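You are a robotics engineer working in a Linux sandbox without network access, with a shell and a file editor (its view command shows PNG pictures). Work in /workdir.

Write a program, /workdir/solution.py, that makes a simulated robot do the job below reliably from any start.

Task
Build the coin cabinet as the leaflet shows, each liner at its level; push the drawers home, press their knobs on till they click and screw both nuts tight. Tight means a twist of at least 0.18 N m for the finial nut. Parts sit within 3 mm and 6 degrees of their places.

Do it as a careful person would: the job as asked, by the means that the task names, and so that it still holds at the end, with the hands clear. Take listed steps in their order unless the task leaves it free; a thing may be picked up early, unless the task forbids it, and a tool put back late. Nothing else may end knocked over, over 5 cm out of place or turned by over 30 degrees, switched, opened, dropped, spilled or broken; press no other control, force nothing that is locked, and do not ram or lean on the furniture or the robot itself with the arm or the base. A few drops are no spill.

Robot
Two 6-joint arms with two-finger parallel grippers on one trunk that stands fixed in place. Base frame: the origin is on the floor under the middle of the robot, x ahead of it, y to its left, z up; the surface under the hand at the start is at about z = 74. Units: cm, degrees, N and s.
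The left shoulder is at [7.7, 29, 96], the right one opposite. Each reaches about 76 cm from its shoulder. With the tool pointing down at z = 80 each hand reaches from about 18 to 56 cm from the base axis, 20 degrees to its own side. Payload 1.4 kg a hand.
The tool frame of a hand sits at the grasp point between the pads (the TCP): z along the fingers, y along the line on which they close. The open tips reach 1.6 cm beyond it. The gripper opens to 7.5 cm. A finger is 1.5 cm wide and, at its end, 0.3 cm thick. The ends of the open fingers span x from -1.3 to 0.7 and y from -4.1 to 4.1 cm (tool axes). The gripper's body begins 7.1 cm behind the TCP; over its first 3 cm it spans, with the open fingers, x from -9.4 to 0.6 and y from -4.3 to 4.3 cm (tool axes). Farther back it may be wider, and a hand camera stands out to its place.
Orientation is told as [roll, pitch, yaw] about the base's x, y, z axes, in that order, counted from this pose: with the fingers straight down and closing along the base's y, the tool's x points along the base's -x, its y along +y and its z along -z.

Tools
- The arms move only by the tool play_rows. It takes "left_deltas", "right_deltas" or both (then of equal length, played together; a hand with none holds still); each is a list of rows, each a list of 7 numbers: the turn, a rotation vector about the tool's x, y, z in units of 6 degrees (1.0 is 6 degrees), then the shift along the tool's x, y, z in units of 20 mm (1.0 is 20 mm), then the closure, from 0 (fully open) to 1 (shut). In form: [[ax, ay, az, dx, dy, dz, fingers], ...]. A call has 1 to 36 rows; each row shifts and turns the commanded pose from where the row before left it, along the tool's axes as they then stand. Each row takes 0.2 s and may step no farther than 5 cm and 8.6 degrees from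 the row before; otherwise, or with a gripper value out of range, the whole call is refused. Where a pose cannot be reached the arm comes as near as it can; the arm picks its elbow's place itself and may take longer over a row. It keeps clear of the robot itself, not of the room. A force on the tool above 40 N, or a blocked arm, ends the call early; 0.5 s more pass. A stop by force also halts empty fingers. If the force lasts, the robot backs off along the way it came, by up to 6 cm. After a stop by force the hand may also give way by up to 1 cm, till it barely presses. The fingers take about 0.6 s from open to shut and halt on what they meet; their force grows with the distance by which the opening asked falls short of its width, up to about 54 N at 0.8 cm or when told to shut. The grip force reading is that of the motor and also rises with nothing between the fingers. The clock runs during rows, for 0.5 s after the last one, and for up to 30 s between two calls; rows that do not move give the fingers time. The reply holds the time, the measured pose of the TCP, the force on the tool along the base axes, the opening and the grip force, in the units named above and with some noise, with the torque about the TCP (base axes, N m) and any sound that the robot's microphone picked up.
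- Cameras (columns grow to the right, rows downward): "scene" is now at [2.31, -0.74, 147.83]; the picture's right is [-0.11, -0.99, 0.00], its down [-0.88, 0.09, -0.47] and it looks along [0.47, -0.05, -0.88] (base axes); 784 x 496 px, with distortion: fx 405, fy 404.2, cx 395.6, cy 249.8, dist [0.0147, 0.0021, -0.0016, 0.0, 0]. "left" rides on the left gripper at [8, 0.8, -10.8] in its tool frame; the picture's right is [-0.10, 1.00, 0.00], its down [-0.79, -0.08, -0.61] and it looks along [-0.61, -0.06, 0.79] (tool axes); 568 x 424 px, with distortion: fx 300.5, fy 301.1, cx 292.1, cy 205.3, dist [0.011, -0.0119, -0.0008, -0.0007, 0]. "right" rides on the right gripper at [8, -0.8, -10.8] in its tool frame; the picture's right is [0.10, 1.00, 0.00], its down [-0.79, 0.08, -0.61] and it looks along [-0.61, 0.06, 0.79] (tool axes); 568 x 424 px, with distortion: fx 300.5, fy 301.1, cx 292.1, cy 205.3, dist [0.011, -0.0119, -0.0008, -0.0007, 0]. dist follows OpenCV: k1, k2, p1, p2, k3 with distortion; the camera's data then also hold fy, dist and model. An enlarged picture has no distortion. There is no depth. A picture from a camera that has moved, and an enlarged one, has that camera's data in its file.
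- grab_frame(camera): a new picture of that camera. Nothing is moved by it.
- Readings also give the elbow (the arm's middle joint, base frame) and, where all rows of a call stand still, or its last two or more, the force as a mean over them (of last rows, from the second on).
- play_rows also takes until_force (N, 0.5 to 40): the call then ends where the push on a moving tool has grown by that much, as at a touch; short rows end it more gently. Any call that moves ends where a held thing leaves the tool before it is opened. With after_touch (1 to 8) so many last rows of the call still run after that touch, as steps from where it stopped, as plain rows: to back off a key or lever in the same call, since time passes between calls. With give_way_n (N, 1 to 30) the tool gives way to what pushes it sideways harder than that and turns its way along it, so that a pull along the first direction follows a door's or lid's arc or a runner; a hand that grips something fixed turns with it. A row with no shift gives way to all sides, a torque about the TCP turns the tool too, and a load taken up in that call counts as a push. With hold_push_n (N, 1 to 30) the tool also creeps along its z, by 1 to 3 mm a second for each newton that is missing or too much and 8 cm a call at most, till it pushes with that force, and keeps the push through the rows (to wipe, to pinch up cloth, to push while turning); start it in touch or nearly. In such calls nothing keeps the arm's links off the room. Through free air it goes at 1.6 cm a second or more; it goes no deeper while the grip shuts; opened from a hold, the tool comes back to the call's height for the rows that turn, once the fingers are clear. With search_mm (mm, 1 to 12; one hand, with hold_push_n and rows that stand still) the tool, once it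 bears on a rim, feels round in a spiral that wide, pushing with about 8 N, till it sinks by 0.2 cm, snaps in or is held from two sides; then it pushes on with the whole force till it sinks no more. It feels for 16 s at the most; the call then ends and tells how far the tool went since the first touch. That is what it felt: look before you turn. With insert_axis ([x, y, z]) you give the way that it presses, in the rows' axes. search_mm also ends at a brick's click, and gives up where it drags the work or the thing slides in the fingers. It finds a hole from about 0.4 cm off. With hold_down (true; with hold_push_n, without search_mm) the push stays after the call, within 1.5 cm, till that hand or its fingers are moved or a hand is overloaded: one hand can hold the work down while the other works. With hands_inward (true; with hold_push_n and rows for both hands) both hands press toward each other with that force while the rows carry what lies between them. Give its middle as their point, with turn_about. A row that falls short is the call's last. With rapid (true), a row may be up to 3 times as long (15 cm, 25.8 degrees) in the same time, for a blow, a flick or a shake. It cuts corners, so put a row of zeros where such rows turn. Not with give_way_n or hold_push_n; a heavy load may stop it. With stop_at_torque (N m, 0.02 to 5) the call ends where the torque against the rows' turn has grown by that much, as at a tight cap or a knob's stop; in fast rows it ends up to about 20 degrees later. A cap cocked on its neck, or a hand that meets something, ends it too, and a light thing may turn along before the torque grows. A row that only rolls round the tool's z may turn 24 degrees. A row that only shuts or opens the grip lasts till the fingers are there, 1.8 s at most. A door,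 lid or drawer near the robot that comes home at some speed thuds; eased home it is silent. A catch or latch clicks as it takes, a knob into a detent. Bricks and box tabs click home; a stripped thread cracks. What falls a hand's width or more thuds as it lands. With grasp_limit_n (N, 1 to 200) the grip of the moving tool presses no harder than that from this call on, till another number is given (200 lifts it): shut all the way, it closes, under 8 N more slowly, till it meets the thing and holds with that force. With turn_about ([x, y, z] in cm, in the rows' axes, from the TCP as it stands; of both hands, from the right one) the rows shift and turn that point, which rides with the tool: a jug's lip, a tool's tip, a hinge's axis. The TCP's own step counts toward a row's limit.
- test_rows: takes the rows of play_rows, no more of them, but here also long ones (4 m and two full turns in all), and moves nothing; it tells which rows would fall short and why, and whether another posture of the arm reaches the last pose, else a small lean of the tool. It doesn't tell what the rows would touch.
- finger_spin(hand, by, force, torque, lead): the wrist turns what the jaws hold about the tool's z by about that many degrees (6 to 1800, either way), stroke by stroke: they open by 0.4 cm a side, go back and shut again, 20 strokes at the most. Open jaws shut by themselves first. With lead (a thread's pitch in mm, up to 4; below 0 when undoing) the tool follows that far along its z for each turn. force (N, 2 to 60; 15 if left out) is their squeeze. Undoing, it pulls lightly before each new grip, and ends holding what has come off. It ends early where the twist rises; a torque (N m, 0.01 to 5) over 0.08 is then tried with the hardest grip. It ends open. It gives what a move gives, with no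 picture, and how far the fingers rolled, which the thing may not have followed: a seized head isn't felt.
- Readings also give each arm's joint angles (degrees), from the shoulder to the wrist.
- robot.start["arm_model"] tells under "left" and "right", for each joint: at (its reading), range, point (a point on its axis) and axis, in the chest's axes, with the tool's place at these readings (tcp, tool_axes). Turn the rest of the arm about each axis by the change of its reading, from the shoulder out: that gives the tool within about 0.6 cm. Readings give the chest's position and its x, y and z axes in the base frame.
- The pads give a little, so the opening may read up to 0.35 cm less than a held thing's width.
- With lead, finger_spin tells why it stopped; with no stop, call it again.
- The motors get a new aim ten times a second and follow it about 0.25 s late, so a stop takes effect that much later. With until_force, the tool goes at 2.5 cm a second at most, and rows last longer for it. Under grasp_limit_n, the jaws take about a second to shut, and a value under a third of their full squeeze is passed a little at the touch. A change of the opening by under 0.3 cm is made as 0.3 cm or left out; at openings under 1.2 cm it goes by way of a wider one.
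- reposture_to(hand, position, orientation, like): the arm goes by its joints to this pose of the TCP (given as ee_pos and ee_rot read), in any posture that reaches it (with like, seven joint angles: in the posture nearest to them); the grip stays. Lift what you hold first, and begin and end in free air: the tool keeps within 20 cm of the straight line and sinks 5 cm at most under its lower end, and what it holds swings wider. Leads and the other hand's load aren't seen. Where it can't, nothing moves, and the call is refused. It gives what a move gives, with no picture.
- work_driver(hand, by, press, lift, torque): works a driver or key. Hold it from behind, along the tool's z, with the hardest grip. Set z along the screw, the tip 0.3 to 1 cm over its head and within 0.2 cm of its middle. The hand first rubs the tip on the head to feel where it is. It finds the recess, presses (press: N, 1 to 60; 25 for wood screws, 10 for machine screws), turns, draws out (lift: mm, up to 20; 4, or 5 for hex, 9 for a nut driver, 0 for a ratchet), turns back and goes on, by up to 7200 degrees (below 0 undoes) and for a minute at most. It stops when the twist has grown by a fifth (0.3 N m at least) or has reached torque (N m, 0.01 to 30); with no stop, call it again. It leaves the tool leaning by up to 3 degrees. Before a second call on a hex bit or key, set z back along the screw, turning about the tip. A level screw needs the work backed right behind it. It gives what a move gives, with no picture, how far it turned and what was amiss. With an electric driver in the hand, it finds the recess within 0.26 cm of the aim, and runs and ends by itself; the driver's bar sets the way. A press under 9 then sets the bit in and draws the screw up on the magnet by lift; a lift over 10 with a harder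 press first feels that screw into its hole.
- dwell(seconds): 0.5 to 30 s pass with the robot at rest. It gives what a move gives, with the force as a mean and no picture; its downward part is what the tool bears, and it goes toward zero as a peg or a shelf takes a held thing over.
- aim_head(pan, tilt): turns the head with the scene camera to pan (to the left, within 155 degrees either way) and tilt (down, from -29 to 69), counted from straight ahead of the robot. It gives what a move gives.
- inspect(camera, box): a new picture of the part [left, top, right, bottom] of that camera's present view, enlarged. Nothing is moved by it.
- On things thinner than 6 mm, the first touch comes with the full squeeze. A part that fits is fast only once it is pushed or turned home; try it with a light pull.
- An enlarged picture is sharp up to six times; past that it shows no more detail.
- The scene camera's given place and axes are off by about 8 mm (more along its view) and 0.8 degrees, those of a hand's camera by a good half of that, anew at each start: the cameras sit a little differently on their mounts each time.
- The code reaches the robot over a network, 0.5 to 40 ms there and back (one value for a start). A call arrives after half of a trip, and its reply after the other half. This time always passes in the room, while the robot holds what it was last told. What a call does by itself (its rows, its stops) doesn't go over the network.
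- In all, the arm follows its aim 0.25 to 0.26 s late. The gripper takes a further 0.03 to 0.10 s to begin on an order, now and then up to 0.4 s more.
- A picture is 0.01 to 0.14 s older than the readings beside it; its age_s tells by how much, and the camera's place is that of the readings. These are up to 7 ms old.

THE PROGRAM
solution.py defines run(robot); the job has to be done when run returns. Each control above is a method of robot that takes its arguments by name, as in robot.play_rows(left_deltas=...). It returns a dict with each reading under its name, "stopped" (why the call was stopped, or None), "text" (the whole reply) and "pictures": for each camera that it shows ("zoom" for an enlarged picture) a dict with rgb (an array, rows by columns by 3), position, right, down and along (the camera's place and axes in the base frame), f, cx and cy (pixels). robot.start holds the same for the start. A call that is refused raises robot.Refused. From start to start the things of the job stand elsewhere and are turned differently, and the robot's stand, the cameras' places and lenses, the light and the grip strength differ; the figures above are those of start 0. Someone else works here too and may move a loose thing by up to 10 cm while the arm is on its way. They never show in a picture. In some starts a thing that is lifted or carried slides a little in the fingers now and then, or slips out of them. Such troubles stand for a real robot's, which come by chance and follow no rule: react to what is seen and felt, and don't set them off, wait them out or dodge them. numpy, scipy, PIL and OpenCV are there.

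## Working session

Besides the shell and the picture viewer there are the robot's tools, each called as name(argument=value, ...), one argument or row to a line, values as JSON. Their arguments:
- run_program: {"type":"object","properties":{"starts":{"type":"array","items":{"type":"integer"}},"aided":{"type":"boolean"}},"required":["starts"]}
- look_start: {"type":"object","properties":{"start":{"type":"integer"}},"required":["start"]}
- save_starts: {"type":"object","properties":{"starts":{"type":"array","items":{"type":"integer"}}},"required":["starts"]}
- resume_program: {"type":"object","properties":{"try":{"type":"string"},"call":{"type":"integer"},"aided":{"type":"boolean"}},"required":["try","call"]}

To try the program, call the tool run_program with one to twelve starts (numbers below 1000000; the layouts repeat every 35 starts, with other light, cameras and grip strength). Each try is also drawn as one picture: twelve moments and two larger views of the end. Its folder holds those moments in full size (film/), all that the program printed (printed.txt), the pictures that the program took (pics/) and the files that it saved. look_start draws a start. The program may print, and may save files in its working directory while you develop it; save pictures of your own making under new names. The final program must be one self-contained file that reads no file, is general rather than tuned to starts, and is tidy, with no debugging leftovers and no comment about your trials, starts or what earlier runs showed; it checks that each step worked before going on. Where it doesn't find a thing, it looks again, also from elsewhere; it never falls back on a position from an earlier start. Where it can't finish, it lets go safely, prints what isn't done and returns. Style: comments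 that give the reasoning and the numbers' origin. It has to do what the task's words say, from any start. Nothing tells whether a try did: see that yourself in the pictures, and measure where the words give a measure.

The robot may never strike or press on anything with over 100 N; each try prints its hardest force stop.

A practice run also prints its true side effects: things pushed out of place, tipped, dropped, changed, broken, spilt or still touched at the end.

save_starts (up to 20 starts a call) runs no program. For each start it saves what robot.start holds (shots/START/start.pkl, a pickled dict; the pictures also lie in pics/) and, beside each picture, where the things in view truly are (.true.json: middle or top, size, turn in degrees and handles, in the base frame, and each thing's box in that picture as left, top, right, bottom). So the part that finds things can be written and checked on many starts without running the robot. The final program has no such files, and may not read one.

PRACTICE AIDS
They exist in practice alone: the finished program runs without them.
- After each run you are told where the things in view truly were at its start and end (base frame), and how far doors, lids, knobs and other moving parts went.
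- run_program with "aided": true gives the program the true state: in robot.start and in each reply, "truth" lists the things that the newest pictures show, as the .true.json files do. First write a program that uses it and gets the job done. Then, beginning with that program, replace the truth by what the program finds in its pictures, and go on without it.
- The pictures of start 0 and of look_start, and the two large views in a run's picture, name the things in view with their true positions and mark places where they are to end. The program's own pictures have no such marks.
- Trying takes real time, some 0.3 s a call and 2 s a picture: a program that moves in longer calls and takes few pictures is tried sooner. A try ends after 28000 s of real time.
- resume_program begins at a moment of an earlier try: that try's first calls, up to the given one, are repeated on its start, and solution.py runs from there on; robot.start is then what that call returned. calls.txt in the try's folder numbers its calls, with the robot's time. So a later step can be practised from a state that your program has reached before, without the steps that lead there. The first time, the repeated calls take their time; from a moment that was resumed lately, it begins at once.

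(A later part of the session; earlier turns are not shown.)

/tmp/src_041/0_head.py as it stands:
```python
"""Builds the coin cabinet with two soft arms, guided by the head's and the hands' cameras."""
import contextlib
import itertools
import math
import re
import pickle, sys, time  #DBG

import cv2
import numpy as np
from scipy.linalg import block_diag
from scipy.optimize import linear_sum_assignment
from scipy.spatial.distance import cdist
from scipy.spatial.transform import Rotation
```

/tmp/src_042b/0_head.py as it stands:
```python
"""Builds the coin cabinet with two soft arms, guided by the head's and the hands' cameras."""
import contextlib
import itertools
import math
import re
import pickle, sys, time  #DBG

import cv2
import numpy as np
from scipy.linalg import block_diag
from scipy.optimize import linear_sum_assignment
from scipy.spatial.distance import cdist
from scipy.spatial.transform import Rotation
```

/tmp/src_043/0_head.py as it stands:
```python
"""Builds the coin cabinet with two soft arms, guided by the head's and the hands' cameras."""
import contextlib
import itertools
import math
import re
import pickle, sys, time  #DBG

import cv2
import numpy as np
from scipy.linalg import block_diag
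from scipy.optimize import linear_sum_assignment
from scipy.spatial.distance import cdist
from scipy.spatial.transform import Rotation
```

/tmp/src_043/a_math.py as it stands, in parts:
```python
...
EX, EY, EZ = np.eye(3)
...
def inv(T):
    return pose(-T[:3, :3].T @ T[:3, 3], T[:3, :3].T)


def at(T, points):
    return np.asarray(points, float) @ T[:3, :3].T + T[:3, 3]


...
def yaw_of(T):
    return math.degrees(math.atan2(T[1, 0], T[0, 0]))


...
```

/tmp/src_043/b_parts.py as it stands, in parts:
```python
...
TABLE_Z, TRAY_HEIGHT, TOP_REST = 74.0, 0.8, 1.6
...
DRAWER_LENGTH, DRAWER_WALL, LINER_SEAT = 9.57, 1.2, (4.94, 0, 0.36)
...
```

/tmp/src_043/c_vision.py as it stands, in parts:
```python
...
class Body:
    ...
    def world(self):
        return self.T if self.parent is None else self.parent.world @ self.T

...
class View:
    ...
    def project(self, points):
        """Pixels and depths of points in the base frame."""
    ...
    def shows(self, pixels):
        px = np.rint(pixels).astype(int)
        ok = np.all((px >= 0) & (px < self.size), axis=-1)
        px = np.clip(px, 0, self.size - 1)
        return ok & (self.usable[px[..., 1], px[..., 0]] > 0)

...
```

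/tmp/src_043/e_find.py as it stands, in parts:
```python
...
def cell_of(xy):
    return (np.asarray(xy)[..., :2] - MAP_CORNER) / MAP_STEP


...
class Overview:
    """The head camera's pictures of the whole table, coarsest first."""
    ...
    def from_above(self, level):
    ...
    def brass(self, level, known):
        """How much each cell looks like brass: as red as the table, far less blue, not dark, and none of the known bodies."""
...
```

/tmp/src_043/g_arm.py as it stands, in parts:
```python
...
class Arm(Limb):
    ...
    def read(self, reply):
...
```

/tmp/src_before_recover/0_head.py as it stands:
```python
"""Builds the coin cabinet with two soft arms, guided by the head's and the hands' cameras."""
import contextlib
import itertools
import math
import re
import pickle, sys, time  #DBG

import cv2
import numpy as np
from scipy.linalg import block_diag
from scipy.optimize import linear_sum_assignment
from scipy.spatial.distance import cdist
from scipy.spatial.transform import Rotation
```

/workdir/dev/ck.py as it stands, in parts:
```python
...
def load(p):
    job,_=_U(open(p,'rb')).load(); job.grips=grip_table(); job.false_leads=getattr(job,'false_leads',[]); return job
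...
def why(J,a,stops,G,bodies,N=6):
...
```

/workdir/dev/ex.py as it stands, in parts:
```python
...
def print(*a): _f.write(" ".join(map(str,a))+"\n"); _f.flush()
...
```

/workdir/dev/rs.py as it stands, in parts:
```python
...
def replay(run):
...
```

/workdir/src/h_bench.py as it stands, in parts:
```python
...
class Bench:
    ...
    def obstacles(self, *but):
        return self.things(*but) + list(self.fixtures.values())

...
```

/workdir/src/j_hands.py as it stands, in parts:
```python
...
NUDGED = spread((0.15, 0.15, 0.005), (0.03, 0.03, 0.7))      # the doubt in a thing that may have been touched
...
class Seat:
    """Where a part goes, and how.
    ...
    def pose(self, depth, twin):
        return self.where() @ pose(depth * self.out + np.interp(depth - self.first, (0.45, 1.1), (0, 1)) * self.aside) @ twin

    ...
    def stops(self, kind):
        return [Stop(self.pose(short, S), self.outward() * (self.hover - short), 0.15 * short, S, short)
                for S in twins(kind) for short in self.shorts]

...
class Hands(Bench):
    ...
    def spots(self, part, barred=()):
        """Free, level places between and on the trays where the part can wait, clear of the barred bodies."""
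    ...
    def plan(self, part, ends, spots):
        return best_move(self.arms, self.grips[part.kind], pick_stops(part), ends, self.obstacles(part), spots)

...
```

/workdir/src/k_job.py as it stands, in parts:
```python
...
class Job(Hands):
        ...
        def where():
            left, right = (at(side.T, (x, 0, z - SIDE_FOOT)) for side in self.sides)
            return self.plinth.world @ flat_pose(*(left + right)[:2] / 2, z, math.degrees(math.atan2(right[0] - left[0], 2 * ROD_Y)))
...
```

```bash
cd /workdir; cat > dev/t14.py <<'E'
exec(open('/workdir/dev/ck.py').read())
J=load('runs/045_start33/ck_liner_1.pkl')
for a in J.arms: a.taboos=[]
liner=J.liners['green']
for p in J.parts: print(p.name,p.found,p.world[:3,3].round(1),round(yaw_of(p.world)))
print(J.between[:3,3], J.fixtures['leaflet'].T[:3,3])
for d in J.drawers:
    seat=Seat(lambda: d.world @ pose(LINER_SEAT), {d: NUDGED}, (DRAWER_WALL - LINER_SEAT[2],), air=1.45, aside=0.35 * EX)
    print(d.name, seat.where()[:3,3])
    for a in J.arms: why(J,a,seat.stops('green'),J.grips['green'],J.obstacles(liner),2)
    m=J.plan(liner,seat.stops('green'),lambda:J.spots(liner)); print(m and (m.arm.name,m.score,m.end.T[:3,3]))
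sp=J.spots(liner); print(len(sp), sorted({tuple(s.T[:2,3].round()) for s in sp}))
E
python3 dev/t14.py
```

```text
green liner True [ 46.3 -24.6  74.8] 180
red liner True [ 35.7 -24.6  74.8] 180
blue liner True [ 46.4 -37.9  74.8] 0
orange liner True [ 35.7 -37.2  74.8] 0
top True [ 58.6 -27.3  75.7] 0
plinth True [44.1 -6.3 74. ] -9
left side True [45.   0.2 75.4] -9
right side True [ 43.1 -12.8  75.3] -9
back True [48.9 -7.2 75.7] -9
drawer 1 True [32.  14.8 74.9] 1
drawer 2 True [31.9 29.8 75. ] 1
drawer 3 True [44.4 14.9 74.9] 1
drawer 4 True [44.3 30.  75. ] 1
board True [ 62.9 -43.9  74.8] 0
nut 1 True [ 77.3 -45.9  74. ] 11
nut 2 True [ 54.5 -42.5  76.8] -39
knob 1 True [ 51.9 -55.4  74.9] -1
knob 2 True [ 38.5 -49.3  75.8] -32
knob 3 True [ 38.3 -45.7  75.7] 120
knob 4 True [ 46.3 -45.6  75.7] -37
[47.77 -6.13 74.15] [ 68.05 -13.45  74.  ]
drawer 1 [36.94 14.86 75.3 ]
left joints ok 20 -0.0 room ok 16 -0.0
   -0.0 g14 z [ 0.01 -0.7  -0.71] x [-0.01  0.71 -0.71] trunk 1.30 [ -9.  28. 126.  15. -48.  73.] {}
   -0.0 g1 z [ 0.01 -0.7  -0.71] x [-0.01  0.71 -0.71] trunk 1.30 [ -9.  28. 126.  15. -48.  73.] {}
right joints ok 4 -0.0 room ok 0 -inf
   -0.0 g14 z [-0.01  0.71 -0.71] x [ 0.01 -0.7  -0.71] trunk 1.30 [ 49.  50.  88.   4.  28. -30.] {'left side': -0.53}
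   -0.0 g1 z [-0.01  0.71 -0.71] x [ 0.01 -0.7  -0.71] trunk 1.30 [ 49.  50.  88.   4.  28. -30.] {'left side': -0.53}
None
drawer 2 [36.81 29.84 75.33]
left joints ok 26 -0.0 room ok 24 -0.1
   -1.5 g1 z [ 0.01 -0.71 -0.71] x [-0.01  0.71 -0.71] trunk 1.30 [ 18.  35. 115.  46. -47. 110.] {}
   -1.5 g14 z [ 0.01 -0.71 -0.71] x [-0.01  0.71 -0.71] trunk 1.30 [ 18.  35. 115.  46. -47. 110.] {}
right joints ok 0 -inf room ok 0 -inf
None
drawer 3 [49.31 14.99 75.33]
left joints ok 20 -0.0 room ok 18 -0.0
   -0.0 g14 z [ 0.01 -0.71 -0.71] x [-0.01  0.71 -0.71] trunk 1.30 [ -6.  49.  87.  36. -48.  77.] {}
   -0.0 g1 z [ 0.01 -0.71 -0.71] x [-0.01  0.71 -0.71] trunk 1.30 [ -6.  49.  87.  36. -48.  77.] {}
right joints ok 2 -1.3 room ok 0 -inf
   -1.3 g14 z [-0.01  0.71 -0.71] x [ 0.01 -0.71 -0.71] trunk 1.30 [ 40.  75.  36.  35.  33. -39.] {'left side': -2.68, 'back': -1.8}
   -1.3 g1 z [-0.01  0.71 -0.71] x [ 0.01 -0.71 -0.71] trunk 1.30 [ 40.  75.  36.  35.  33. -39.] {'left side': -2.68, 'back': -1.8}
None
drawer 4 [49.29 30.1  75.38]
left joints ok 28 -0.0 room ok 26 -0.1
   -0.4 g1 z [ 0.01 -0.71 -0.71] x [-0.01  0.71 -0.71] trunk 1.30 [ 14.  55.  75.  62. -48. 105.] {}
   -0.4 g14 z [ 0.01 -0.71 -0.71] x [-0.01  0.71 -0.71] trunk 1.30 [ 14.  55.  75.  62. -48. 105.] {}
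right joints ok 0 -inf room ok 0 -inf
None
80 [(np.float64(36.0), np.float64(-58.0)), (np.float64(40.0), np.float64(-58.0)), (np.float64(44.0), np.float64(-58.0)), (np.float64(60.0), np.float64(-58.0)), (np.float64(60.0), np.float64(-10.0)), (np.float64(60.0), np.float64(-6.0)), (np.float64(60.0), np.float64(-2.0)), (np.float64(60.0), np.float64(2.0)), (np.float64(64.0), np.float64(-58.0))]
```

```bash
cd /workdir; cat dev/b1.py; cat dev/world.py | head -70; cat dev/kn.py; cat dev/mk.sh; cat dev/prelude.py
```

```text
# dry planning of the whole job
exec(open('/workdir/dev/world.py').read())
G=grip_table()
def dry(B):
    B.grips=G; out=[]
    B.drawers.sort(key=lambda d:(round(at(inv(B.between),d.T[:3,3])[0]/8),d.T[1,3]))
    def routes(p,m):
        a=m.arm; keep=p.T; r=''
        def tr(T):
            q=a.backward(T)[0]; cargo=up=None
            if a.held: cargo=skin(p,a.tool.T); up=p.T[:3,2] if p.kind=='drawer' else None
            w=a.route(q,B.obstacles(a.tool),m.grip.width+.8,cargo,up); put(T); return '!' if w is None else "'"*max(0,len(w)-4)
        def put(T): a.q=a.backward(T)[0]; a.tool.T=a.forward(a.q)[1]
        S=m.start.T@m.grip.T; E=m.end.T@m.grip.T
        r+=tr(drawn_back(S,m.grip.back)).replace('!','?'); put(shifted(S,m.start.out+.3*EZ)); p.parent=a.tool; p.T=inv(m.grip.T); a.held=p
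        r+=tr(shifted(E,m.end.out*(1+.3/np.linalg.norm(m.end.out)))); a.held=p.parent=None; p.T=m.end.T; put(drawn_back(E,m.grip.back+.3))
        r+=tr(a.forward(PARK*(a.side,1,1,1,1,1))[1]).replace('!','%'); p.T=keep
        return r
    def draw(tray,panel):
        d=panel.T[0,3]-PANEL_X
        if d<1.5: return
        try: best_grip(B.arms,[Stop(panel.T,-EX*(d+1))],hooks(panel.kind),B.obstacles(panel))
        except Trouble: out.append('NO HOOK')
        with B.loaded(tray): tray.T=shifted(tray.T,-EX*d)
    def back(tray):
        d=apart(tray.T,B.homes[tray])[0]
        with B.loaded(tray): tray.T=B.homes[tray]
        point = (14.38, 0, 2.3) if tray.kind == 'left tray' else (14.3, -5.6, 1.4)
        try: d>1.5 and best_grip(B.arms,[Stop(tray.T@pose(point)@pose((-.4,0,0)),-EX*(d+1))],pokes(),B.obstacles())
        except Trouble: out.append('NO POKE')
    def place(p,T,host): p.parent=None; p.T=T; p.attach(host)
    def go(p,seat,host,*a):
        r=p.name[:1].upper()+':'
        for _ in range(3):
            ends=seat.stops(p.kind); m=B.plan(p,ends,lambda:B.spots(p)) if p.found else None
            if m is None: r+='NONE'; break
            r+=f'{m.arm.name[0]}{-m.score:.1f}'+routes(p,m)
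            if m.end in ends: break
            p.T=m.end.T; r+='>'
        out.append(r); p.found=True; place(p,shifted(seat.where(),-seat.sink*EZ),host)
    def aside(p,spots):
        m=B.plan(p,spots,list); out.append('aside '+(f'{m.arm.name[0]}{-m.score:.1f}' if m else 'NONE'))
        if m: p.T=m.end.T
    def push(body,point,seat,*a):
        try: best_grip(B.arms,[Stop(seat.pose(.4,pose(point)),seat.outward()*5)],pokes(),B.obstacles())
        except Trouble: out.append('NO PUSH')
    B.fit_part=go; B.draw_near=draw; B.put_back=back; B.set_aside=aside
    B.push_home=lambda d,z,click=False: push(d,(-KNOB_LENGTH*click,0,KNOB_HOLE),Seat(B.between_sides(DRAWER_FRONT,z),out=-EX))
    def carry(goal,h):
        for arm in B.arms:
            grips=[Grip(pose(R=rot(EZ,-arm.side*hd)@rot(EY,90+dip)),.5,0,3.3) for hd in range(10,81,10) for dip in (15,30,45)]
            try: best_grip([arm],[Stop(pose(at(T,(0,arm.side*ROD_Y,h))),3.5*EZ) for T in (B.plinth.T,goal)],grips,B.obstacles(B.plinth))
            except Trouble: out.append('NO CARRY')
        B.plinth.T=goal
    B.carry_plinth=carry; B.park=lambda a:None
    B.screw_tight=lambda n: out.append('span%d'%B.longest_stroke(n)[0]); B.check_drawers=lambda:None
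    B.clear(Body('site', slab(both(7.3), both(9.2), (0, 15)), B.site())); B.plinth.T=B.site()
    for n,s,_ in B.steps()[2:]:
        try: s()
        except Trouble as e: out.append('TROUBLE '+str(e))
    if not any(n=='top' for n,s,_ in B.steps()):
        go(B.top,Seat(B.in_cabinet(pose((0,0,TOP_FOOT))),{},(2.5,)),B.plinth)
        draw(B.trays['right tray'],B.board)
        for n,y in zip(B.nuts,both(ROD_Y)): go(n,Seat(B.in_cabinet(pose((0,y,TOP_FOOT+1.17))),{},(1.4,)),B.plinth)
        go(B.board,Seat(B.in_cabinet(pose((4.78,0,TOP_FOOT+0.3))),{},(0.9,)),B.plinth); back(B.trays['right tray'])
    return ' '.join(out)
import sys
for i in map(int,sys.argv[1:]):
    t=time.time(); B=world(i); print(i,B.between[:2,3].round(),dry(B),'%.0fs'%(time.time()-t),flush=True)
exec(open('/workdir/dev/ck.py').read())
def log(*a): pass
def world(i):
    run=sorted(glob.glob(f'/workdir/runs/*_start{i}/ck_plinth.pkl'))[-1]
    B=load(run)
    for a in B.arms: a.taboos=[]; a.heard=''
    return B
import re,glob,sys
for f in sorted(glob.glob('/workdir/runs/%s*/dbg.txt'%sys.argv[1])):
    step=arm=None; cur=None; wig=0
    def out():
        if cur: print(f.split('/')[-2][4:],*cur)
    for L in open(f):
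        if 'CHECKPOINT' in L: out(); cur=None; step=L.split('CHECKPOINT ')[1].split(' call')[0]
        if not step or not step.startswith('knob'): continue
        if L.startswith('PUT'): arm=L.split()[3][0]
        if L.startswith('TAKE'): g=re.search(r'z \[(.*?)\]',L)[1].split(); tilt=g[2]
        if 'line up' in L: wig=0; out(); cur=None
        if 'wiggle' in L: wig+=1
        if 'pin:' in L: out(); cur=[step[-1],arm,tilt,'w%d'%wig,L.split()[2],L.split()[4]]
        if '  press' in L and cur:
            m=re.match(r'\s*press (\d+) \[(.*?)\] \[(.*?)\](.*)',L); v=[float(x) for x in m[2].split()]
            cur[6:]=[f'F{m[1]}','(%.2f %.2f %.2f)'%tuple(v),'SNAP' if 'snap' in m[4] else 'NO']
        if 'REPLY' in L and 'snap' in L and not cur: print(f.split('/')[-2][4:],step[-1],arm,tilt,'w%d'%wig,'snap in feed')
    out()
#!/bin/bash
# usage: [RESUME=runs/x/ck_y.pkl] [STOP=step] [SNAPS=0] mk.sh : development build
cd /workdir
{ cat src/0_head.py; echo "RESUME='${RESUME:+/workdir/$RESUME}'; STOP='$STOP'; RESTEP='$RESTEP'; SNAPS=${SNAPS:-1}"; cat dev/prelude.py; for f in src/[a-z]*.py; do echo; echo; cat $f; done; [ -n "$EXTRA" ] && cat $EXTRA; } > solution.py
python3 -c "import ast;ast.parse(open('solution.py').read())"
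import os, traceback, glob, copy
np.set_printoptions(precision=2, suppress=True, linewidth=200)
_log = open('dbg.txt', 'w'); _t0 = time.time(); _snaps = [0]
def log(*a):
    _log.write(' '.join(map(str, a)) + '\n'); _log.flush()
def _draw(view, bodies, blockers):
    im = view.rgb[..., ::-1].copy(); im[view.usable == 0] = im[view.usable == 0] // 4 * 3 + np.uint8([40, 0, 0])
    for b in bodies:
        t = Trace(view, b, blockers, 4)
        if not t.count: continue
        way, w = t.match(1.0)
        for p, a, c in zip(t.pixels, way, w):
            cv2.circle(im, tuple(int(v) for v in np.rint(p * 16)), 12, (0, 255, 0) if abs(a) < 1.2 and c > 0.15 else (255, 0, 255), -1, cv2.LINE_AA, 4)
    return im
def snap(views, seen, things):
    _snaps[0] += 1
    if SNAPS:
        os.makedirs('s', exist_ok=True)
        ims = [_draw(v, seen, things) for v in views]; h = max(i.shape[0] for i in ims)
        cv2.imwrite('s/%03d.jpg' % _snaps[0], np.hstack([np.pad(i, ((0, h - i.shape[0]), (0, 0), (0, 0))) for i in ims]), [1, 88])
    return '#%d c%d' % (_snaps[0], _R.calls)
class Counted:
    def __init__(s, robot): s.r = robot; s.calls = 0; s.start = robot.start; s.Refused = robot.Refused; s.last = None
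    def __getattr__(s, name):
        f = getattr(s.r, name)
        def call(**k):
            out = f(**k); s.calls += 1
            if name not in ('grab_frame', 'inspect'):
                s.last = out
                extra = {n: v for n, v in out.items() if n not in s.start and not n.endswith('mean force') and n not in ('truth',) and 'joints allow' not in n and n != 'stops so far'}
                if out['stopped'] or extra: log('      REPLY', name, out['stopped'], extra)
            return out
        return call
class _P(pickle.Pickler):
    def persistent_id(s, o):
        if isinstance(o, Counted): return 'robot'
        for k, v in SHAPES.items():
            if o is v: return 'shape ' + k
        if isinstance(o, Body) or isinstance(o, Shape) or isinstance(o, Limb) or isinstance(o, View) or isinstance(o, Bench): pass
    def reducer_override(s, o):
        if isinstance(o, type) and globals().get(o.__name__) is o and o.__module__ == __name__: return _cls, (o.__name__,)
        if isinstance(o, View): return _view, (cv2.imencode('.jpg', o.rgb, [1, 97])[1], cv2.imencode('.png', o.usable)[1]), {k: v for k, v in o.__dict__.items() if k not in ('rgb', 'tone', 'usable')}
        return NotImplemented
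import types
_m = types.ModuleType('_devmod'); sys.modules['_devmod'] = _m
def _cls(name): return globals()[name]
_cls.__module__ = '_devmod'; _m._cls = _cls
def _view(rgb, usable):
    v = View.__new__(View); v.rgb = cv2.imdecode(rgb, 1); v.usable = cv2.imdecode(usable, 0)
    v.tone = np.log(cv2.GaussianBlur(v.rgb.astype(np.float32), (0, 0), 0.7) + 25.0); return v
_view.__module__ = '_devmod'; _m._view = _view
def dump(job, *args):
    if SNAPS:
        os.makedirs('s', exist_ok=True); keep = job.grips; job.grips = None
        _P(open('s/%03d.pkl' % (_snaps[0] + 1), 'wb')).dump((job, args)); job.grips = keep
class _U(pickle.Unpickler):
    def persistent_load(s, k): return _R if k == 'robot' else SHAPES[k[6:]]
def checkpoint(job, name):
    keep = job.grips, getattr(job, 'views', None); job.grips = job.views = None
    _P(open('ck_%s.pkl' % name.replace(' ', '_'), 'wb')).dump((job, _R.calls))
    job.grips, job.views = keep
    log('=== CHECKPOINT', name, 'call', _R.calls, 'real %.0f' % (time.time() - _t0), 't', _R.last and _R.last['t'])
def dev_job(robot):
    global _R
    _R = Counted(robot)
    if not RESUME: return Job(_R), None
    job, _R.calls = _U(open(RESUME, 'rb')).load(); job.grips = grip_table()
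    job.fixtures['wall'].shape = slab(both(70), (-60, -32), (0, 100))
    for a in job.arms:
        a.heard = ''; a.taboos = []; a.shyness = getattr(a, 'shyness', 0.0)
    job.fixtures['plate'].shape = slab(*PLATE); job.false_leads = getattr(job, 'false_leads', [])
    if not hasattr(job, 'homes'):
        job.note_trays()
        for h, t in zip(job.holders, job.trays.values()): h.T, h.parent = np.eye(4), t
    return job, RESTEP or os.path.basename(RESUME)[3:-4].replace('_', ' ')
```

```bash
cd /workdir; ls shots | tr '\n' ' '; ls shots/33 shots/33/pics; python3 - <<'E'
import json,glob
for s in range(35):
    f=glob.glob(f'shots/{s}/pics/*scene.true.json')
    if not f: continue
    d=json.load(open(f[0]))
    L=d if isinstance(d,list) else d.get('things',d)
    if s==33: print(str(L)[:600])
E
sed -n 1,95p runs/045_start33/dbg.txt | grep "brass\|spot nut\|missing" | cut -c1-200 | head -40
```

```text
0 1 10 11 12 13 14 15 16 17 18 19 2 20 21 22 23 24 25 26 27 28 29 3 30 31 32 33 34 4 5 6 7 8 9 shots/33:
pics
start.pkl

shots/33/pics:
000_left.json
000_left.png
000_left.true.json
000_right.json
000_right.png
000_right.true.json
000_scene.json
000_scene.png
000_scene.true.json
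[{'name': 'cabinet plinth', 'centre': [54.2, -4.9, 82.0], 'size': [17.0, 13.2, 15.9], 'yaw': -156.0, 'tilt': 0, 'foot_top_z': [74.0, 89.9], 'box': [345, 187, 423, 281]}, {'name': 'cabinet side', 'centre': [58.2, 31.0, 80.8], 'size': [1.9, 11.0, 12.0], 'yaw': 180.0, 'tilt': 0, 'foot_top_z': [74.8, 86.8], 'box': [198, 210, 247, 249]}, {'name': 'cabinet side', 'centre': [58.2, 13.0, 80.8], 'size': [1.9, 11.0, 12.0], 'yaw': -180.0, 'tilt': 180, 'foot_top_z': [74.8, 86.8], 'box': [300, 204, 334, 240]}, {'name': 'cabinet back', 'centre': [63.7, 22.0, 80.5], 'size': [11.5, 0.5, 11.5], 'yaw': -90.0, '
  brass [ 77.11 -45.78] [('nut', '0.92', array([0., 0., 1.])), ('nut', '0.87', array([ 0.5, -0.3, -0.8])), ('nut', '0.85', array([ 0.9, -0.5,  0. ]))]
  brass [ 55.35 -43.28] [('nut', '0.85', array([0., 0., 1.])), ('nut', '0.84', array([ 0.5, -0.3, -0.8])), ('nut', '0.83', array([-0.5, -0.9,  0. ]))]
  brass [ 52.61 -55.26] [('knob', '0.95', array([ 1., -0.,  0.])), ('knob', '0.88', array([1. , 0.3, 0. ])), ('knob', '0.87', array([ 1. , -0.3,  0. ]))]
  brass [ 39.2  -49.76] [('knob', '0.87', array([ 0.9, -0.5,  0. ])), ('knob', '0.86', array([ 0.7, -0.7,  0. ])), ('knob', '0.83', array([-0.9,  0.5,  0. ]))]
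  brass [ 37.8  -45.07] [('knob', '0.85', array([-0.5,  0.9,  0. ])), ('knob', '0.82', array([-0.7,  0.7,  0. ])), ('knob', '0.81', array([ 0.5, -0.9,  0. ]))]
  brass [ 45.68 -45.07] [('knob', '0.81', array([-0.9,  0.5,  0. ])), ('knob', '0.80', array([-0.7,  0.7,  0. ])), ('knob', '0.78', array([ 0.9, -0.5,  0. ]))]
   spot nut 1 [ 77.34 -45.9   74.02] 11 1.0 88 False
   spot nut 2 [ 55.47 -43.36  74.8 ] 1 0.98 84 False
   spot nut 2 [ 54.62 -42.69  77.02] -34 0.83 79 False
   spot nut 2 [ 55.66 -42.26  76.11] 71 0.45 70 False
   spot nut 2 [ 54.46 -43.81  76.12] 33 0.49 75 False
   spot nut 2 [ 54.46 -42.53  76.76] -39 0.97 100 False
missing [] ['green', 'red', 'blue', 'orange']
```

```bash
cd /workdir; python3 - <<'E'
import json,glob
for s in range(35):
    L={}
    for cam in ('scene','left','right'):
        d=json.load(open(f'shots/{s}/pics/000_{cam}.true.json'))
        for t in d:
            L[(t['name'],tuple(t['centre']))]=t
    tray=[t for t in L.values() if 'tray' in t['name']]
    rt=min(tray,key=lambda t:t['centre'][1])['centre'] if tray else (0,0,0)
    out=[]
    for t in L.values():
        if 'nut' in t['name'] or 'knob' in t['name']:
            out.append('%s(%.0f,%.0f,%.1f)t%d'%(t['name'].split()[-1][0],t['centre'][0]-rt[0],t['centre'][1]-rt[1],t['centre'][2]-74,t['tilt']))
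    print(s,'(%.0f %.0f)'%tuple(rt[:2]),' '.join(sorted(out)))
E
```

```text
Traceback (most recent call last):
  File "<stdin>", line 7, in <module>
TypeError: string indices must be integers, not 'str'
```

```bash
cd /workdir; python3 - <<'E'
import json,glob
for s in range(35):
    L={}
    for cam in ('scene','left','right'):
        d=json.load(open(f'shots/{s}/pics/000_{cam}.true.json'))
        if isinstance(d,dict): d=d.get('things',[])
        for t in d:
            L[(t['name'],tuple(t['centre']))]=t
    tray=[t for t in L.values() if 'tray' in t['name']]
    rt=min(tray,key=lambda t:t['centre'][1])['centre'] if tray else (0,0,0)
    out=[]
    for t in L.values():
        if 'nut' in t['name'] or 'knob' in t['name']:
            out.append('%s(%.0f,%.0f,%.1f)t%d'%(t['name'].split()[-1][0],t['centre'][0]-rt[0],t['centre'][1]-rt[1],t['centre'][2]-74,t['tilt']))
    print(s,'(%.0f %.0f)'%tuple(rt[:2]),' '.join(sorted(out)))
E
```

```text
0 (0 0) k(31,-45,1.7)t90 k(35,-43,2.1)t0
1 (0 0) k(34,-43,2.1)t0 k(40,-43,2.1)t0
2 (0 0) k(20,-28,2.1)t0 k(34,-26,1.8)t96
3 (0 0) k(30,-43,2.1)t0 k(36,-40,1.7)t90
4 (0 0) k(30,-28,2.1)t0 k(35,-28,2.1)t0
5 (0 0) k(50,-44,1.7)t90 k(54,-44,1.7)t90
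6 (0 0) k(32,-32,1.7)t90 k(35,-32,2.1)t0
7 (0 0) k(30,-38,2.1)t0 k(37,-38,1.7)t90
8 (0 0) k(30,-38,2.1)t0 k(33,-36,1.7)t90
9 (0 0) k(24,-38,2.1)t0 k(33,-36,1.8)t97
10 (0 0) k(30,-33,2.1)t0 k(36,-30,1.7)t90
11 (0 0) k(24,-33,2.1)t0 k(50,-27,1.7)t90
12 (0 0) k(40,-43,2.1)t0 k(46,-40,1.7)t90
13 (0 0) k(29,-33,2.1)t0 k(34,-33,2.1)t0
14 (0 0) k(24,-38,2.1)t0 k(32,-37,1.7)t90
15 (0 0) k(30,-48,2.1)t0 k(35,-48,2.1)t0 k(40,-48,2.1)t0
16 (0 0) k(38,-27,1.7)t90 k(41,-24,1.7)t90
17 (0 0) k(24,-43,2.1)t0 k(30,-43,2.1)t0
18 (0 0) k(31,-30,1.7)t90 k(44,-25,1.7)t90
19 (0 0) k(24,-28,2.1)t0 k(30,-28,2.1)t0
20 (0 0) k(27,-36,1.7)t90 k(50,-28,1.7)t90
21 (0 0) k(34,-48,2.1)t0 k(50,-45,1.7)t90
22 (0 0) k(24,-43,2.1)t0 k(24,-52,0.9)t90
23 (0 0) k(34,-33,2.1)t0 k(40,-33,2.1)t0
24 (0 0) k(30,-28,2.1)t0 k(45,-24,1.7)t90
25 (0 0) k(36,-33,1.7)t90 k(40,-33,2.1)t0
26 (0 0) k(28,-44,1.7)t90 k(35,-48,2.1)t0
27 (0 0) k(24,-33,2.1)t0 k(30,-33,2.1)t0
28 (0 0) k(30,-43,2.1)t0 k(44,-40,1.7)t90
29 (0 0) k(34,-33,2.1)t0 k(40,-33,2.1)t0
30 (0 0) k(37,-27,1.7)t90 k(43,-26,1.7)t90
31 (0 0) k(30,-33,2.1)t0 k(35,-33,2.1)t0
32 (0 0) k(24,-38,2.1)t0 k(32,-35,1.7)t90
33 (0 0) k(39,-45,1.7)t90 k(47,-45,1.7)t90
34 (0 0) k(34,-33,2.1)t0 k(40,-33,2.1)t0
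```

```bash
cd /workdir; cat > dev/t15.py <<'E'
exec(open('/workdir/dev/world.py').read())
for i in range(35):
    try: B=world(i)
    except Exception as e: print(i,'none'); continue
    rt=B.trays['right tray'].T
    o=[]
    for p in B.nuts+B.knobs:
        c=at(inv(rt),p.middle); o.append('%s(%.0f,%.0f)t%.0f'%(p.kind[0],c[0],c[1],math.degrees(math.acos(np.clip(p.world[2,2],-1,1)))) if p.found else p.kind[0]+'?')
    print(i,rt[:2,3].round(),' '.join(o))
E
python3 dev/t15.py; python3 -c "
import json
d=json.load(open('/workdir/shots/33/pics/000_scene.true.json'))
for t in d: print(t['name'],t['centre'],t['tilt'])"
```

```text
0 [ 43. -30.] n(28,-11)t0 n(6,-5)t0 k(-13,-15)t90 k(13,-20)t90 k(-8,5)t90 k(-9,-13)t0
1 [ 49. -29.] n(9,-12)t0 n(11,-5)t0 k(3,-18)t90 k(-14,-13)t0 k(2,-13)t90 k(-9,-13)t0
2 [ 34. -15.] n(8,-12)t0 n(8,-4)t0 k(1,-20)t90 k(0,-12)t90 k(-4,-13)t0 k(-14,-13)t0
3 [ 43. -30.] n(9,-12)t0 n(8,-3)t0 k(-19,-12)t93 k(-5,-15)t93 k(-8,-11)t90 k(-14,-13)t1
4 [ 43. -14.] n(8,-12)t0 n(10,-4)t0 k(-23,-23)t90 k(2,-13)t0 k(-4,-13)t0 k(-14,-13)t0
5 [ 43. -35.] n(26,-10)t0 n(11,-5)t0 k(4,-13)t90 k(4,-17)t92 k(6,-10)t90 k(11,-9)t90
6 [ 43. -18.] n(8,-12)t0 n(6,-7)t0 k(9,-21)t90 k(-3,-18)t90 k(-11,-13)t90 k(-9,-13)t0
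7 [ 42. -25.] n(8,-12)t0 n(11,-4)t0 k(6,-21)t90 k(-11,-19)t90 k(-7,-13)t90 k(-14,-13)t0
8 [ 43. -24.] n(8,-12)t0 n(11,-7)t0 k(6,-25)t90 k(-11,-12)t90 k(2,-13)t1 k(-14,-13)t1
9 [ 34. -25.] n(34,-11)t0 n(12,-4)t0 k(26,-14)t90 k(16,-14)t90 k(0,-12)t90 k(-9,-13)t0
10 [ 44. -19.] n(32,-10)t0 n(13,-5)t0 k(0,-13)t90 k(-7,-11)t90 k(-13,-13)t1 k(-14,6)t90
11 [ 39. -20.] n(10,-13)t0 n(6,-4)t0 k(-10,-16)t90 k(-14,-13)t0 k(6,-13)t90 k(12,-7)t90
12 [ 48. -28.] n(8,-12)t0 n(8,-6)t0 k(-7,-23)t90 k(5,-14)t90 k(-9,-13)t0 k(-2,-11)t90
13 [ 44. -20.] n(24,-12)t0 n(12,-7)t0 k(-14,-13)t0 k(-2,-22)t90 k(-9,-13)t0 k(8,-12)t90
14 [ 38. -25.] n(20,-11)t0 n(9,-3)t0 k(8,-19)t90 k(-14,-13)t0 k(-6,-13)t90 k(18,-16)t90
15 [ 42. -35.] n(25,-12)t0 n(8,-6)t0 k(-14,-13)t0 k(-9,-13)t0 k(4,-14)t90 k(-4,-13)t0
16 [ 48. -14.] n(8,-12)t0 n(9,-8)t0 k(-4,-16)t91 k(-11,-13)t90 k(-17,-12)t94 k(-7,-10)t90
17 [ 39. -29.] n(24,-13)t0 n(8,-6)t0 k(-8,-18)t90 k(4,-15)t92 k(-9,-13)t0 k(-14,-13)t0
18 [ 44. -13.] n(8,-12)t0 n(5,-4)t0 k(-13,-15)t93 k(5,-15)t88 k(-17,-17)t91 k(0,-11)t90
19 [ 39. -14.] n(11,-12)t0 n(7,-5)t0 k(-4,-13)t0 k(4,-13)t90 k(-9,-13)t0 k(-14,-13)t0
20 [ 39. -25.] n(22,-11)t0 n(6,-9)t0 k(-10,-16)t92 k(1,-15)t94 k(-12,-11)t90 k(12,-4)t90
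21 [ 48. -35.] n(11,-11)t0 n(8,-6)t0 k(6,-16)t91 k(-14,-13)t0 k(1,-11)t90 k(-1,-22)t90
22 [ 39. -30.] n(8,-12)t0 n(11,-3)t0 k(-15,-22)t90 k(4,-20)t90 k(-4,-13)t0 k(-14,-13)t0
23 [ 48. -19.] n(25,-12)t0 n(8,-6)t0 k(-5,-20)t90 k(-5,-16)t87 k(-14,-13)t0 k(-9,-13)t0
24 [ 39. -14.] n(12,-12)t0 n(8,-6)t0 k(-16,-12)t89 k(-2,-14)t90 k(6,-10)t90 k(-9,-13)t1
25 [ 48. -19.] n(9,-12)t0 n(6,-5)t0 k(-11,-20)t90 k(1,-21)t90 k(-12,-13)t90 k(-9,-13)t0
26 [ 44. -34.] n(8,-12)t0 n(9,-4)t122 k(6,-16)t89 k(-4,-15)t93 k(-9,-13)t0 k(-16,-10)t90
27 [ 38. -20.] n(8,-11)t0 n(6,-6)t0 k(11,-20)t90 k(-5,-15)t93 k(-14,-13)t0 k(-9,-13)t0
28 [ 43. -30.] n(11,-12)t122 n(9,-4)t122 k(-6,-20)t90 k(6,-16)t88 k(-14,-13)t0 k(1,-11)t90
29 [ 48. -19.] n(8,-12)t122 n(8,-6)t0 k(-7,-19)t90 k(-14,-13)t0 k(-9,-13)t0 k(3,-11)t90
30 [ 43. -14.] n(21,-12)t0 n(8,-6)t0 k(13,-19)t90 k(-1,-16)t89 k(-7,-13)t90 k(-1,-11)t90
31 [ 44. -19.] n(26,-13)t0 n(8,-6)t0 k(9,-21)t90 k(-14,-13)t0 k(4,-14)t90 k(-9,-13)t1
32 [ 38. -24.] n(25,-11)t0 n(8,-6)t0 k(-9,-16)t91 k(-14,-13)t0 k(-6,-11)t90 k?
33 [ 48. -35.] n(30,-11)t0 n(8,-9)t122 k(5,-21)t90 k(-9,-15)t93 k(-10,-11)t90 k(-2,-11)t90
34 [ 49. -18.] n(8,-12)t122 n(11,-5)t122 k(13,-19)t90 k(-14,-13)t0 k(3,-12)t90 k(-9,-13)t0Traceback (most recent call last):
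  File "<string>", line 4, in <module>
    for t in d: print(t['name'],t['centre'],t['tilt'])
                      ~^^^^^^^^
TypeError: string indices must be integers, not 'str'
```

```bash
cd /workdir; cat dev/sh.py; ls runs/045_start32/pics | head -30; grep -n "looked around\|missing" runs/045_start32/dbg.txt | head -20; cat dev/rs.py
```

```text
#!/usr/bin/env python3
# usage: sh.py [-s scale] [-r run] n1 n2 ... : stack look snapshots into v/a.jpg
import sys,glob,cv2,numpy as np
a=sys.argv[1:]; sc=0.7; d=sorted(glob.glob('/workdir/runs/*'))[-1]
while a[0][0]=='-':
    if a[0]=='-s': sc=float(a[1])
    else: d=glob.glob('/workdir/runs/'+a[1])[0]
    a=a[2:]
I=[cv2.imread(f'{d}/s/{int(n):03d}.jpg') for n in a]; rows=[[]]
for i in I:
    if rows[-1] and sum(x.shape[1] for x in rows[-1])+i.shape[1]>1950: rows.append([])
    rows[-1].append(i)
rows=[np.hstack([np.pad(i,((0,max(x.shape[0] for x in r)-i.shape[0]),(0,0),(0,0))) for i in r]) for r in rows]
w=max(r.shape[1] for r in rows)
cv2.imwrite('/workdir/v/a.jpg',cv2.resize(np.vstack([np.pad(r,((0,0),(0,w-r.shape[1]),(0,0))) for r in rows]),None,fx=sc,fy=sc,interpolation=cv2.INTER_AREA),[1,92])
000_left.json
000_left.png
000_right.json
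000_right.png
000_scene.json
000_scene.png
004_scene.json
004_scene.png
006_scene.json
006_scene.png
007_scene.json
007_scene.png
008_zoom.json
008_zoom.png
009_zoom.json
009_zoom.png
010_zoom.json
010_zoom.png
011_zoom.json
011_zoom.png
012_zoom.json
012_zoom.png
013_zoom.json
013_zoom.png
014_zoom.json
014_zoom.png
015_zoom.json
015_zoom.png
016_zoom.json
016_zoom.png
75:missing ['knob 4'] ['green', 'red', 'blue', 'orange']
93:looked around -6 -14 ['knob 4']
99:looked around -6 14 ['knob 4']
104:looked around -6 -40 ['knob 4']
109:looked around -6 40 ['knob 4']
115:looked around 18 -14 ['knob 4']
120:looked around 18 14 ['knob 4']
127:looked around 18 -40 ['knob 4']
132:looked around 18 40 ['knob 4']
1150:looked around -6 -14 ['knob 4']
1155:looked around -6 14 ['knob 4']
1160:looked around -6 -40 ['knob 4']
1165:looked around -6 40 ['knob 4']
1170:looked around 18 -14 ['knob 4']
1179:looked around 18 14 ['knob 4']
1184:looked around 18 -40 ['knob 4']
1189:looked around 18 40 ['knob 4']
1227:looked around -6 -14 ['knob 4']
1232:looked around -6 14 ['knob 4']
1237:looked around -6 -40 ['knob 4']
# replay the first survey of runs offline: python3 dev/rs.py [-v] run...
exec(open('/workdir/dev/ck.py').read())
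V='-v' in sys.argv
if not V: log=lambda *a:None
def replay(run):
    J=load(f'runs/{run}/ck_survey.pkl'); P=[p for p in pics(run) if 'scene' in p or 'zoom' in p]
    k=next(i for i,p in enumerate(P) if 'zoom' in p)-1; it=iter(P[k:])
    class R:
        def grab_frame(s,camera): return {'pictures':{'scene':pic(next(it))}}
        def inspect(s,camera,box): return {'pictures':{'zoom':pic(next(it))}}
    J.robot=R(); J.head.T=camera_pose(pic(P[k]))
    for a in J.arms: a.q=a.aim=PARK*(a.side,1,1,1,1,1); a.tool.T=a.forward(a.q)[1]
    J.read_leaflet=lambda o:None
    J.ov=J.overview(); J.survey(J.ov); return J
if __name__=='__main__':
  for run in [a for a in sys.argv[1:] if a[0]!='-']:
    t=time.time(); J=replay(run); L,R=[t.T for t in J.trays.values()]
    off=lambda p,T: np.linalg.norm((inv(T)@p.T)[:2,3]-np.array([h[:2] for h in HOLDERS[p.kind][1]]),axis=1).min().round(1) if p.found else None
    print(run,R[:2,3],(inv(R)@L)[:2,3],'%.1f %.1f'%(yaw_of(R),yaw_of(L)),[float(off(p,L) or 0) if p.found else None for p in [J.back,*J.sides,*J.drawers]],[off(p,R) and float(off(p,R)) for p in (J.top,J.board)],'missing',[p.name for p in J.parts if not p.found],[(p.name[0],*p.T[:2,3].round().astype(int).tolist(),round(p.T[2,2])) for p in J.nuts+J.knobs if p.found],'%.0fs'%(time.time()-t),flush=True)
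```

```bash
cd /workdir; python3 - <<'E'
import cv2,numpy as np,glob,os
P=sorted(glob.glob('runs/045_start32/pics/*.png'),key=lambda f:int(os.path.basename(f).split('_')[0]))
print([os.path.basename(p) for p in P[:45]])
a=cv2.imread('runs/045_start32/pics/007_scene.png'); b=cv2.imread('runs/045_start32/pics/000_scene.png')
cv2.imwrite('v/a.jpg',np.hstack([a,b]))
E
```

```text
['000_scene.png', '000_left.png', '000_right.png', '004_scene.png', '006_scene.png', '007_scene.png', '008_zoom.png', '009_zoom.png', '010_zoom.png', '011_zoom.png', '012_zoom.png', '013_zoom.png', '014_zoom.png', '015_zoom.png', '016_zoom.png', '017_zoom.png', '018_zoom.png', '019_zoom.png', '020_zoom.png', '024_left.png', '026_left.png', '030_right.png', '033_right.png', '038_right.png', '039_right.png', '044_left.png', '045_left.png', '050_right.png', '051_right.png', '056_left.png', '057_left.png', '062_right.png', '063_right.png', '068_left.png', '069_left.png', '074_right.png', '075_right.png', '080_left.png', '081_left.png', '084_zoom.png', '087_left.png', '088_zoom.png', '092_left.png', '093_zoom.png', '101_right.png']
```

View /workdir/v/a.jpg

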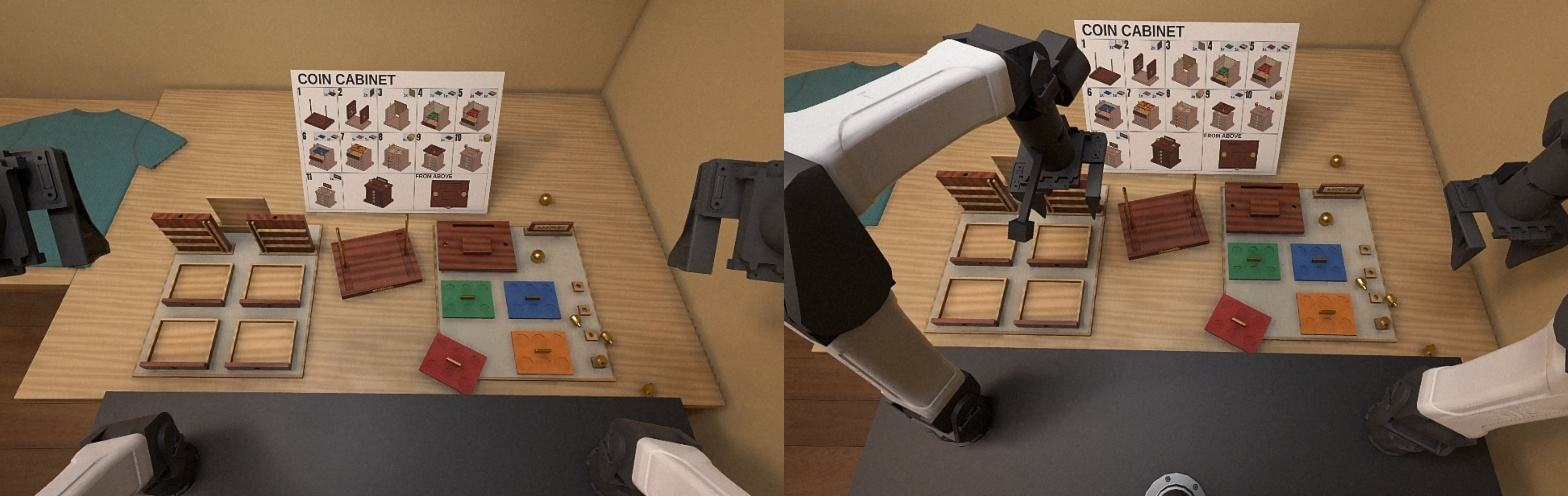

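```bash
cd /workdir; cat > dev/t16.py <<'E'
import sys; sys.argv=['x','-v']
src=open('/workdir/dev/rs.py').read().split("if __name__")[0]; exec(src)
log=lambda *a: print(*a) if 'brass' in str(a[0]) or 'knob' in str(a) else None
J=replay('045_start32'); ov=Overview(J.ov.views)
level=TABLE_Z+1.6
c=ov.from_above(level); m=ov.brass(level,[])
im=np.clip((c[...,2]+2.5)*90,0,255).astype(np.uint8)
i,j=cell_of((20,-45.7)).astype(int)
A=np.hstack([im[:250,:400],(m[:250,:400]*255).astype(np.uint8)])
cv2.imwrite('v/a.jpg',cv2.resize(A[::-1,::-1],None,fx=1.5,fy=1.5))
print([v.shows(v.project(np.array([[20,-45.7,75]]))[0]) for v in ov.views])
E
python3 dev/t16.py
```

```text
  brass [ 62.38 -35.28] [('nut', '0.94', array([0., 0., 1.])), ('nut', '0.88', array([ 0.9, -0.5,  0. ])), ('nut', '0.88', array([ 0.7, -0.4, -0.5]))]
  brass [ 46.48 -30.32] [('nut', '0.82', array([0., 0., 1.])), ('nut', '0.82', array([ 0.5, -0.3, -0.8])), ('nut', '0.82', array([-0.5, -0.9,  0. ]))]
  brass [ 28.53 -39.89] [('knob', '0.89', array([0.9, 0.5, 0. ])), ('knob', '0.84', array([0.7, 0.7, 0. ])), ('knob', '0.84', array([1. , 0.3, 0. ]))]
  brass [ 32.02 -34.91] [('knob', '0.81', array([0.9, 0.5, 0. ])), ('knob', '0.79', array([1. , 0.3, 0. ])), ('knob', '0.75', array([ 0.7, -0. , -0.7]))]
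  brass [ 24.14 -37.7 ] [('knob', '0.85', array([ 0., -0.,  1.])), ('nut', '0.47', array([ 0.3, -0.5, -0.8])), ('nut', '0.46', array([-0.9, -0.5,  0. ]))]
   spot knob 1 [ 28.21 -40.74  74.94] 32 0.95 40 False
   spot knob 2 [ 23.96 -37.31  75.49] -3 0.94 44 False
   spot knob 3 [ 31.37 -35.35  75.68] -165 0.82 85 False
   spot knob 3 [ 31.31 -35.28  75.69] 24 0.84 84 False
[array([ True]), array([False]), array([False]), array([False]), array([False]), array([False]), array([False]), array([False]), array([False]), array([False]), array([False]), array([False]), array([ True])]
```

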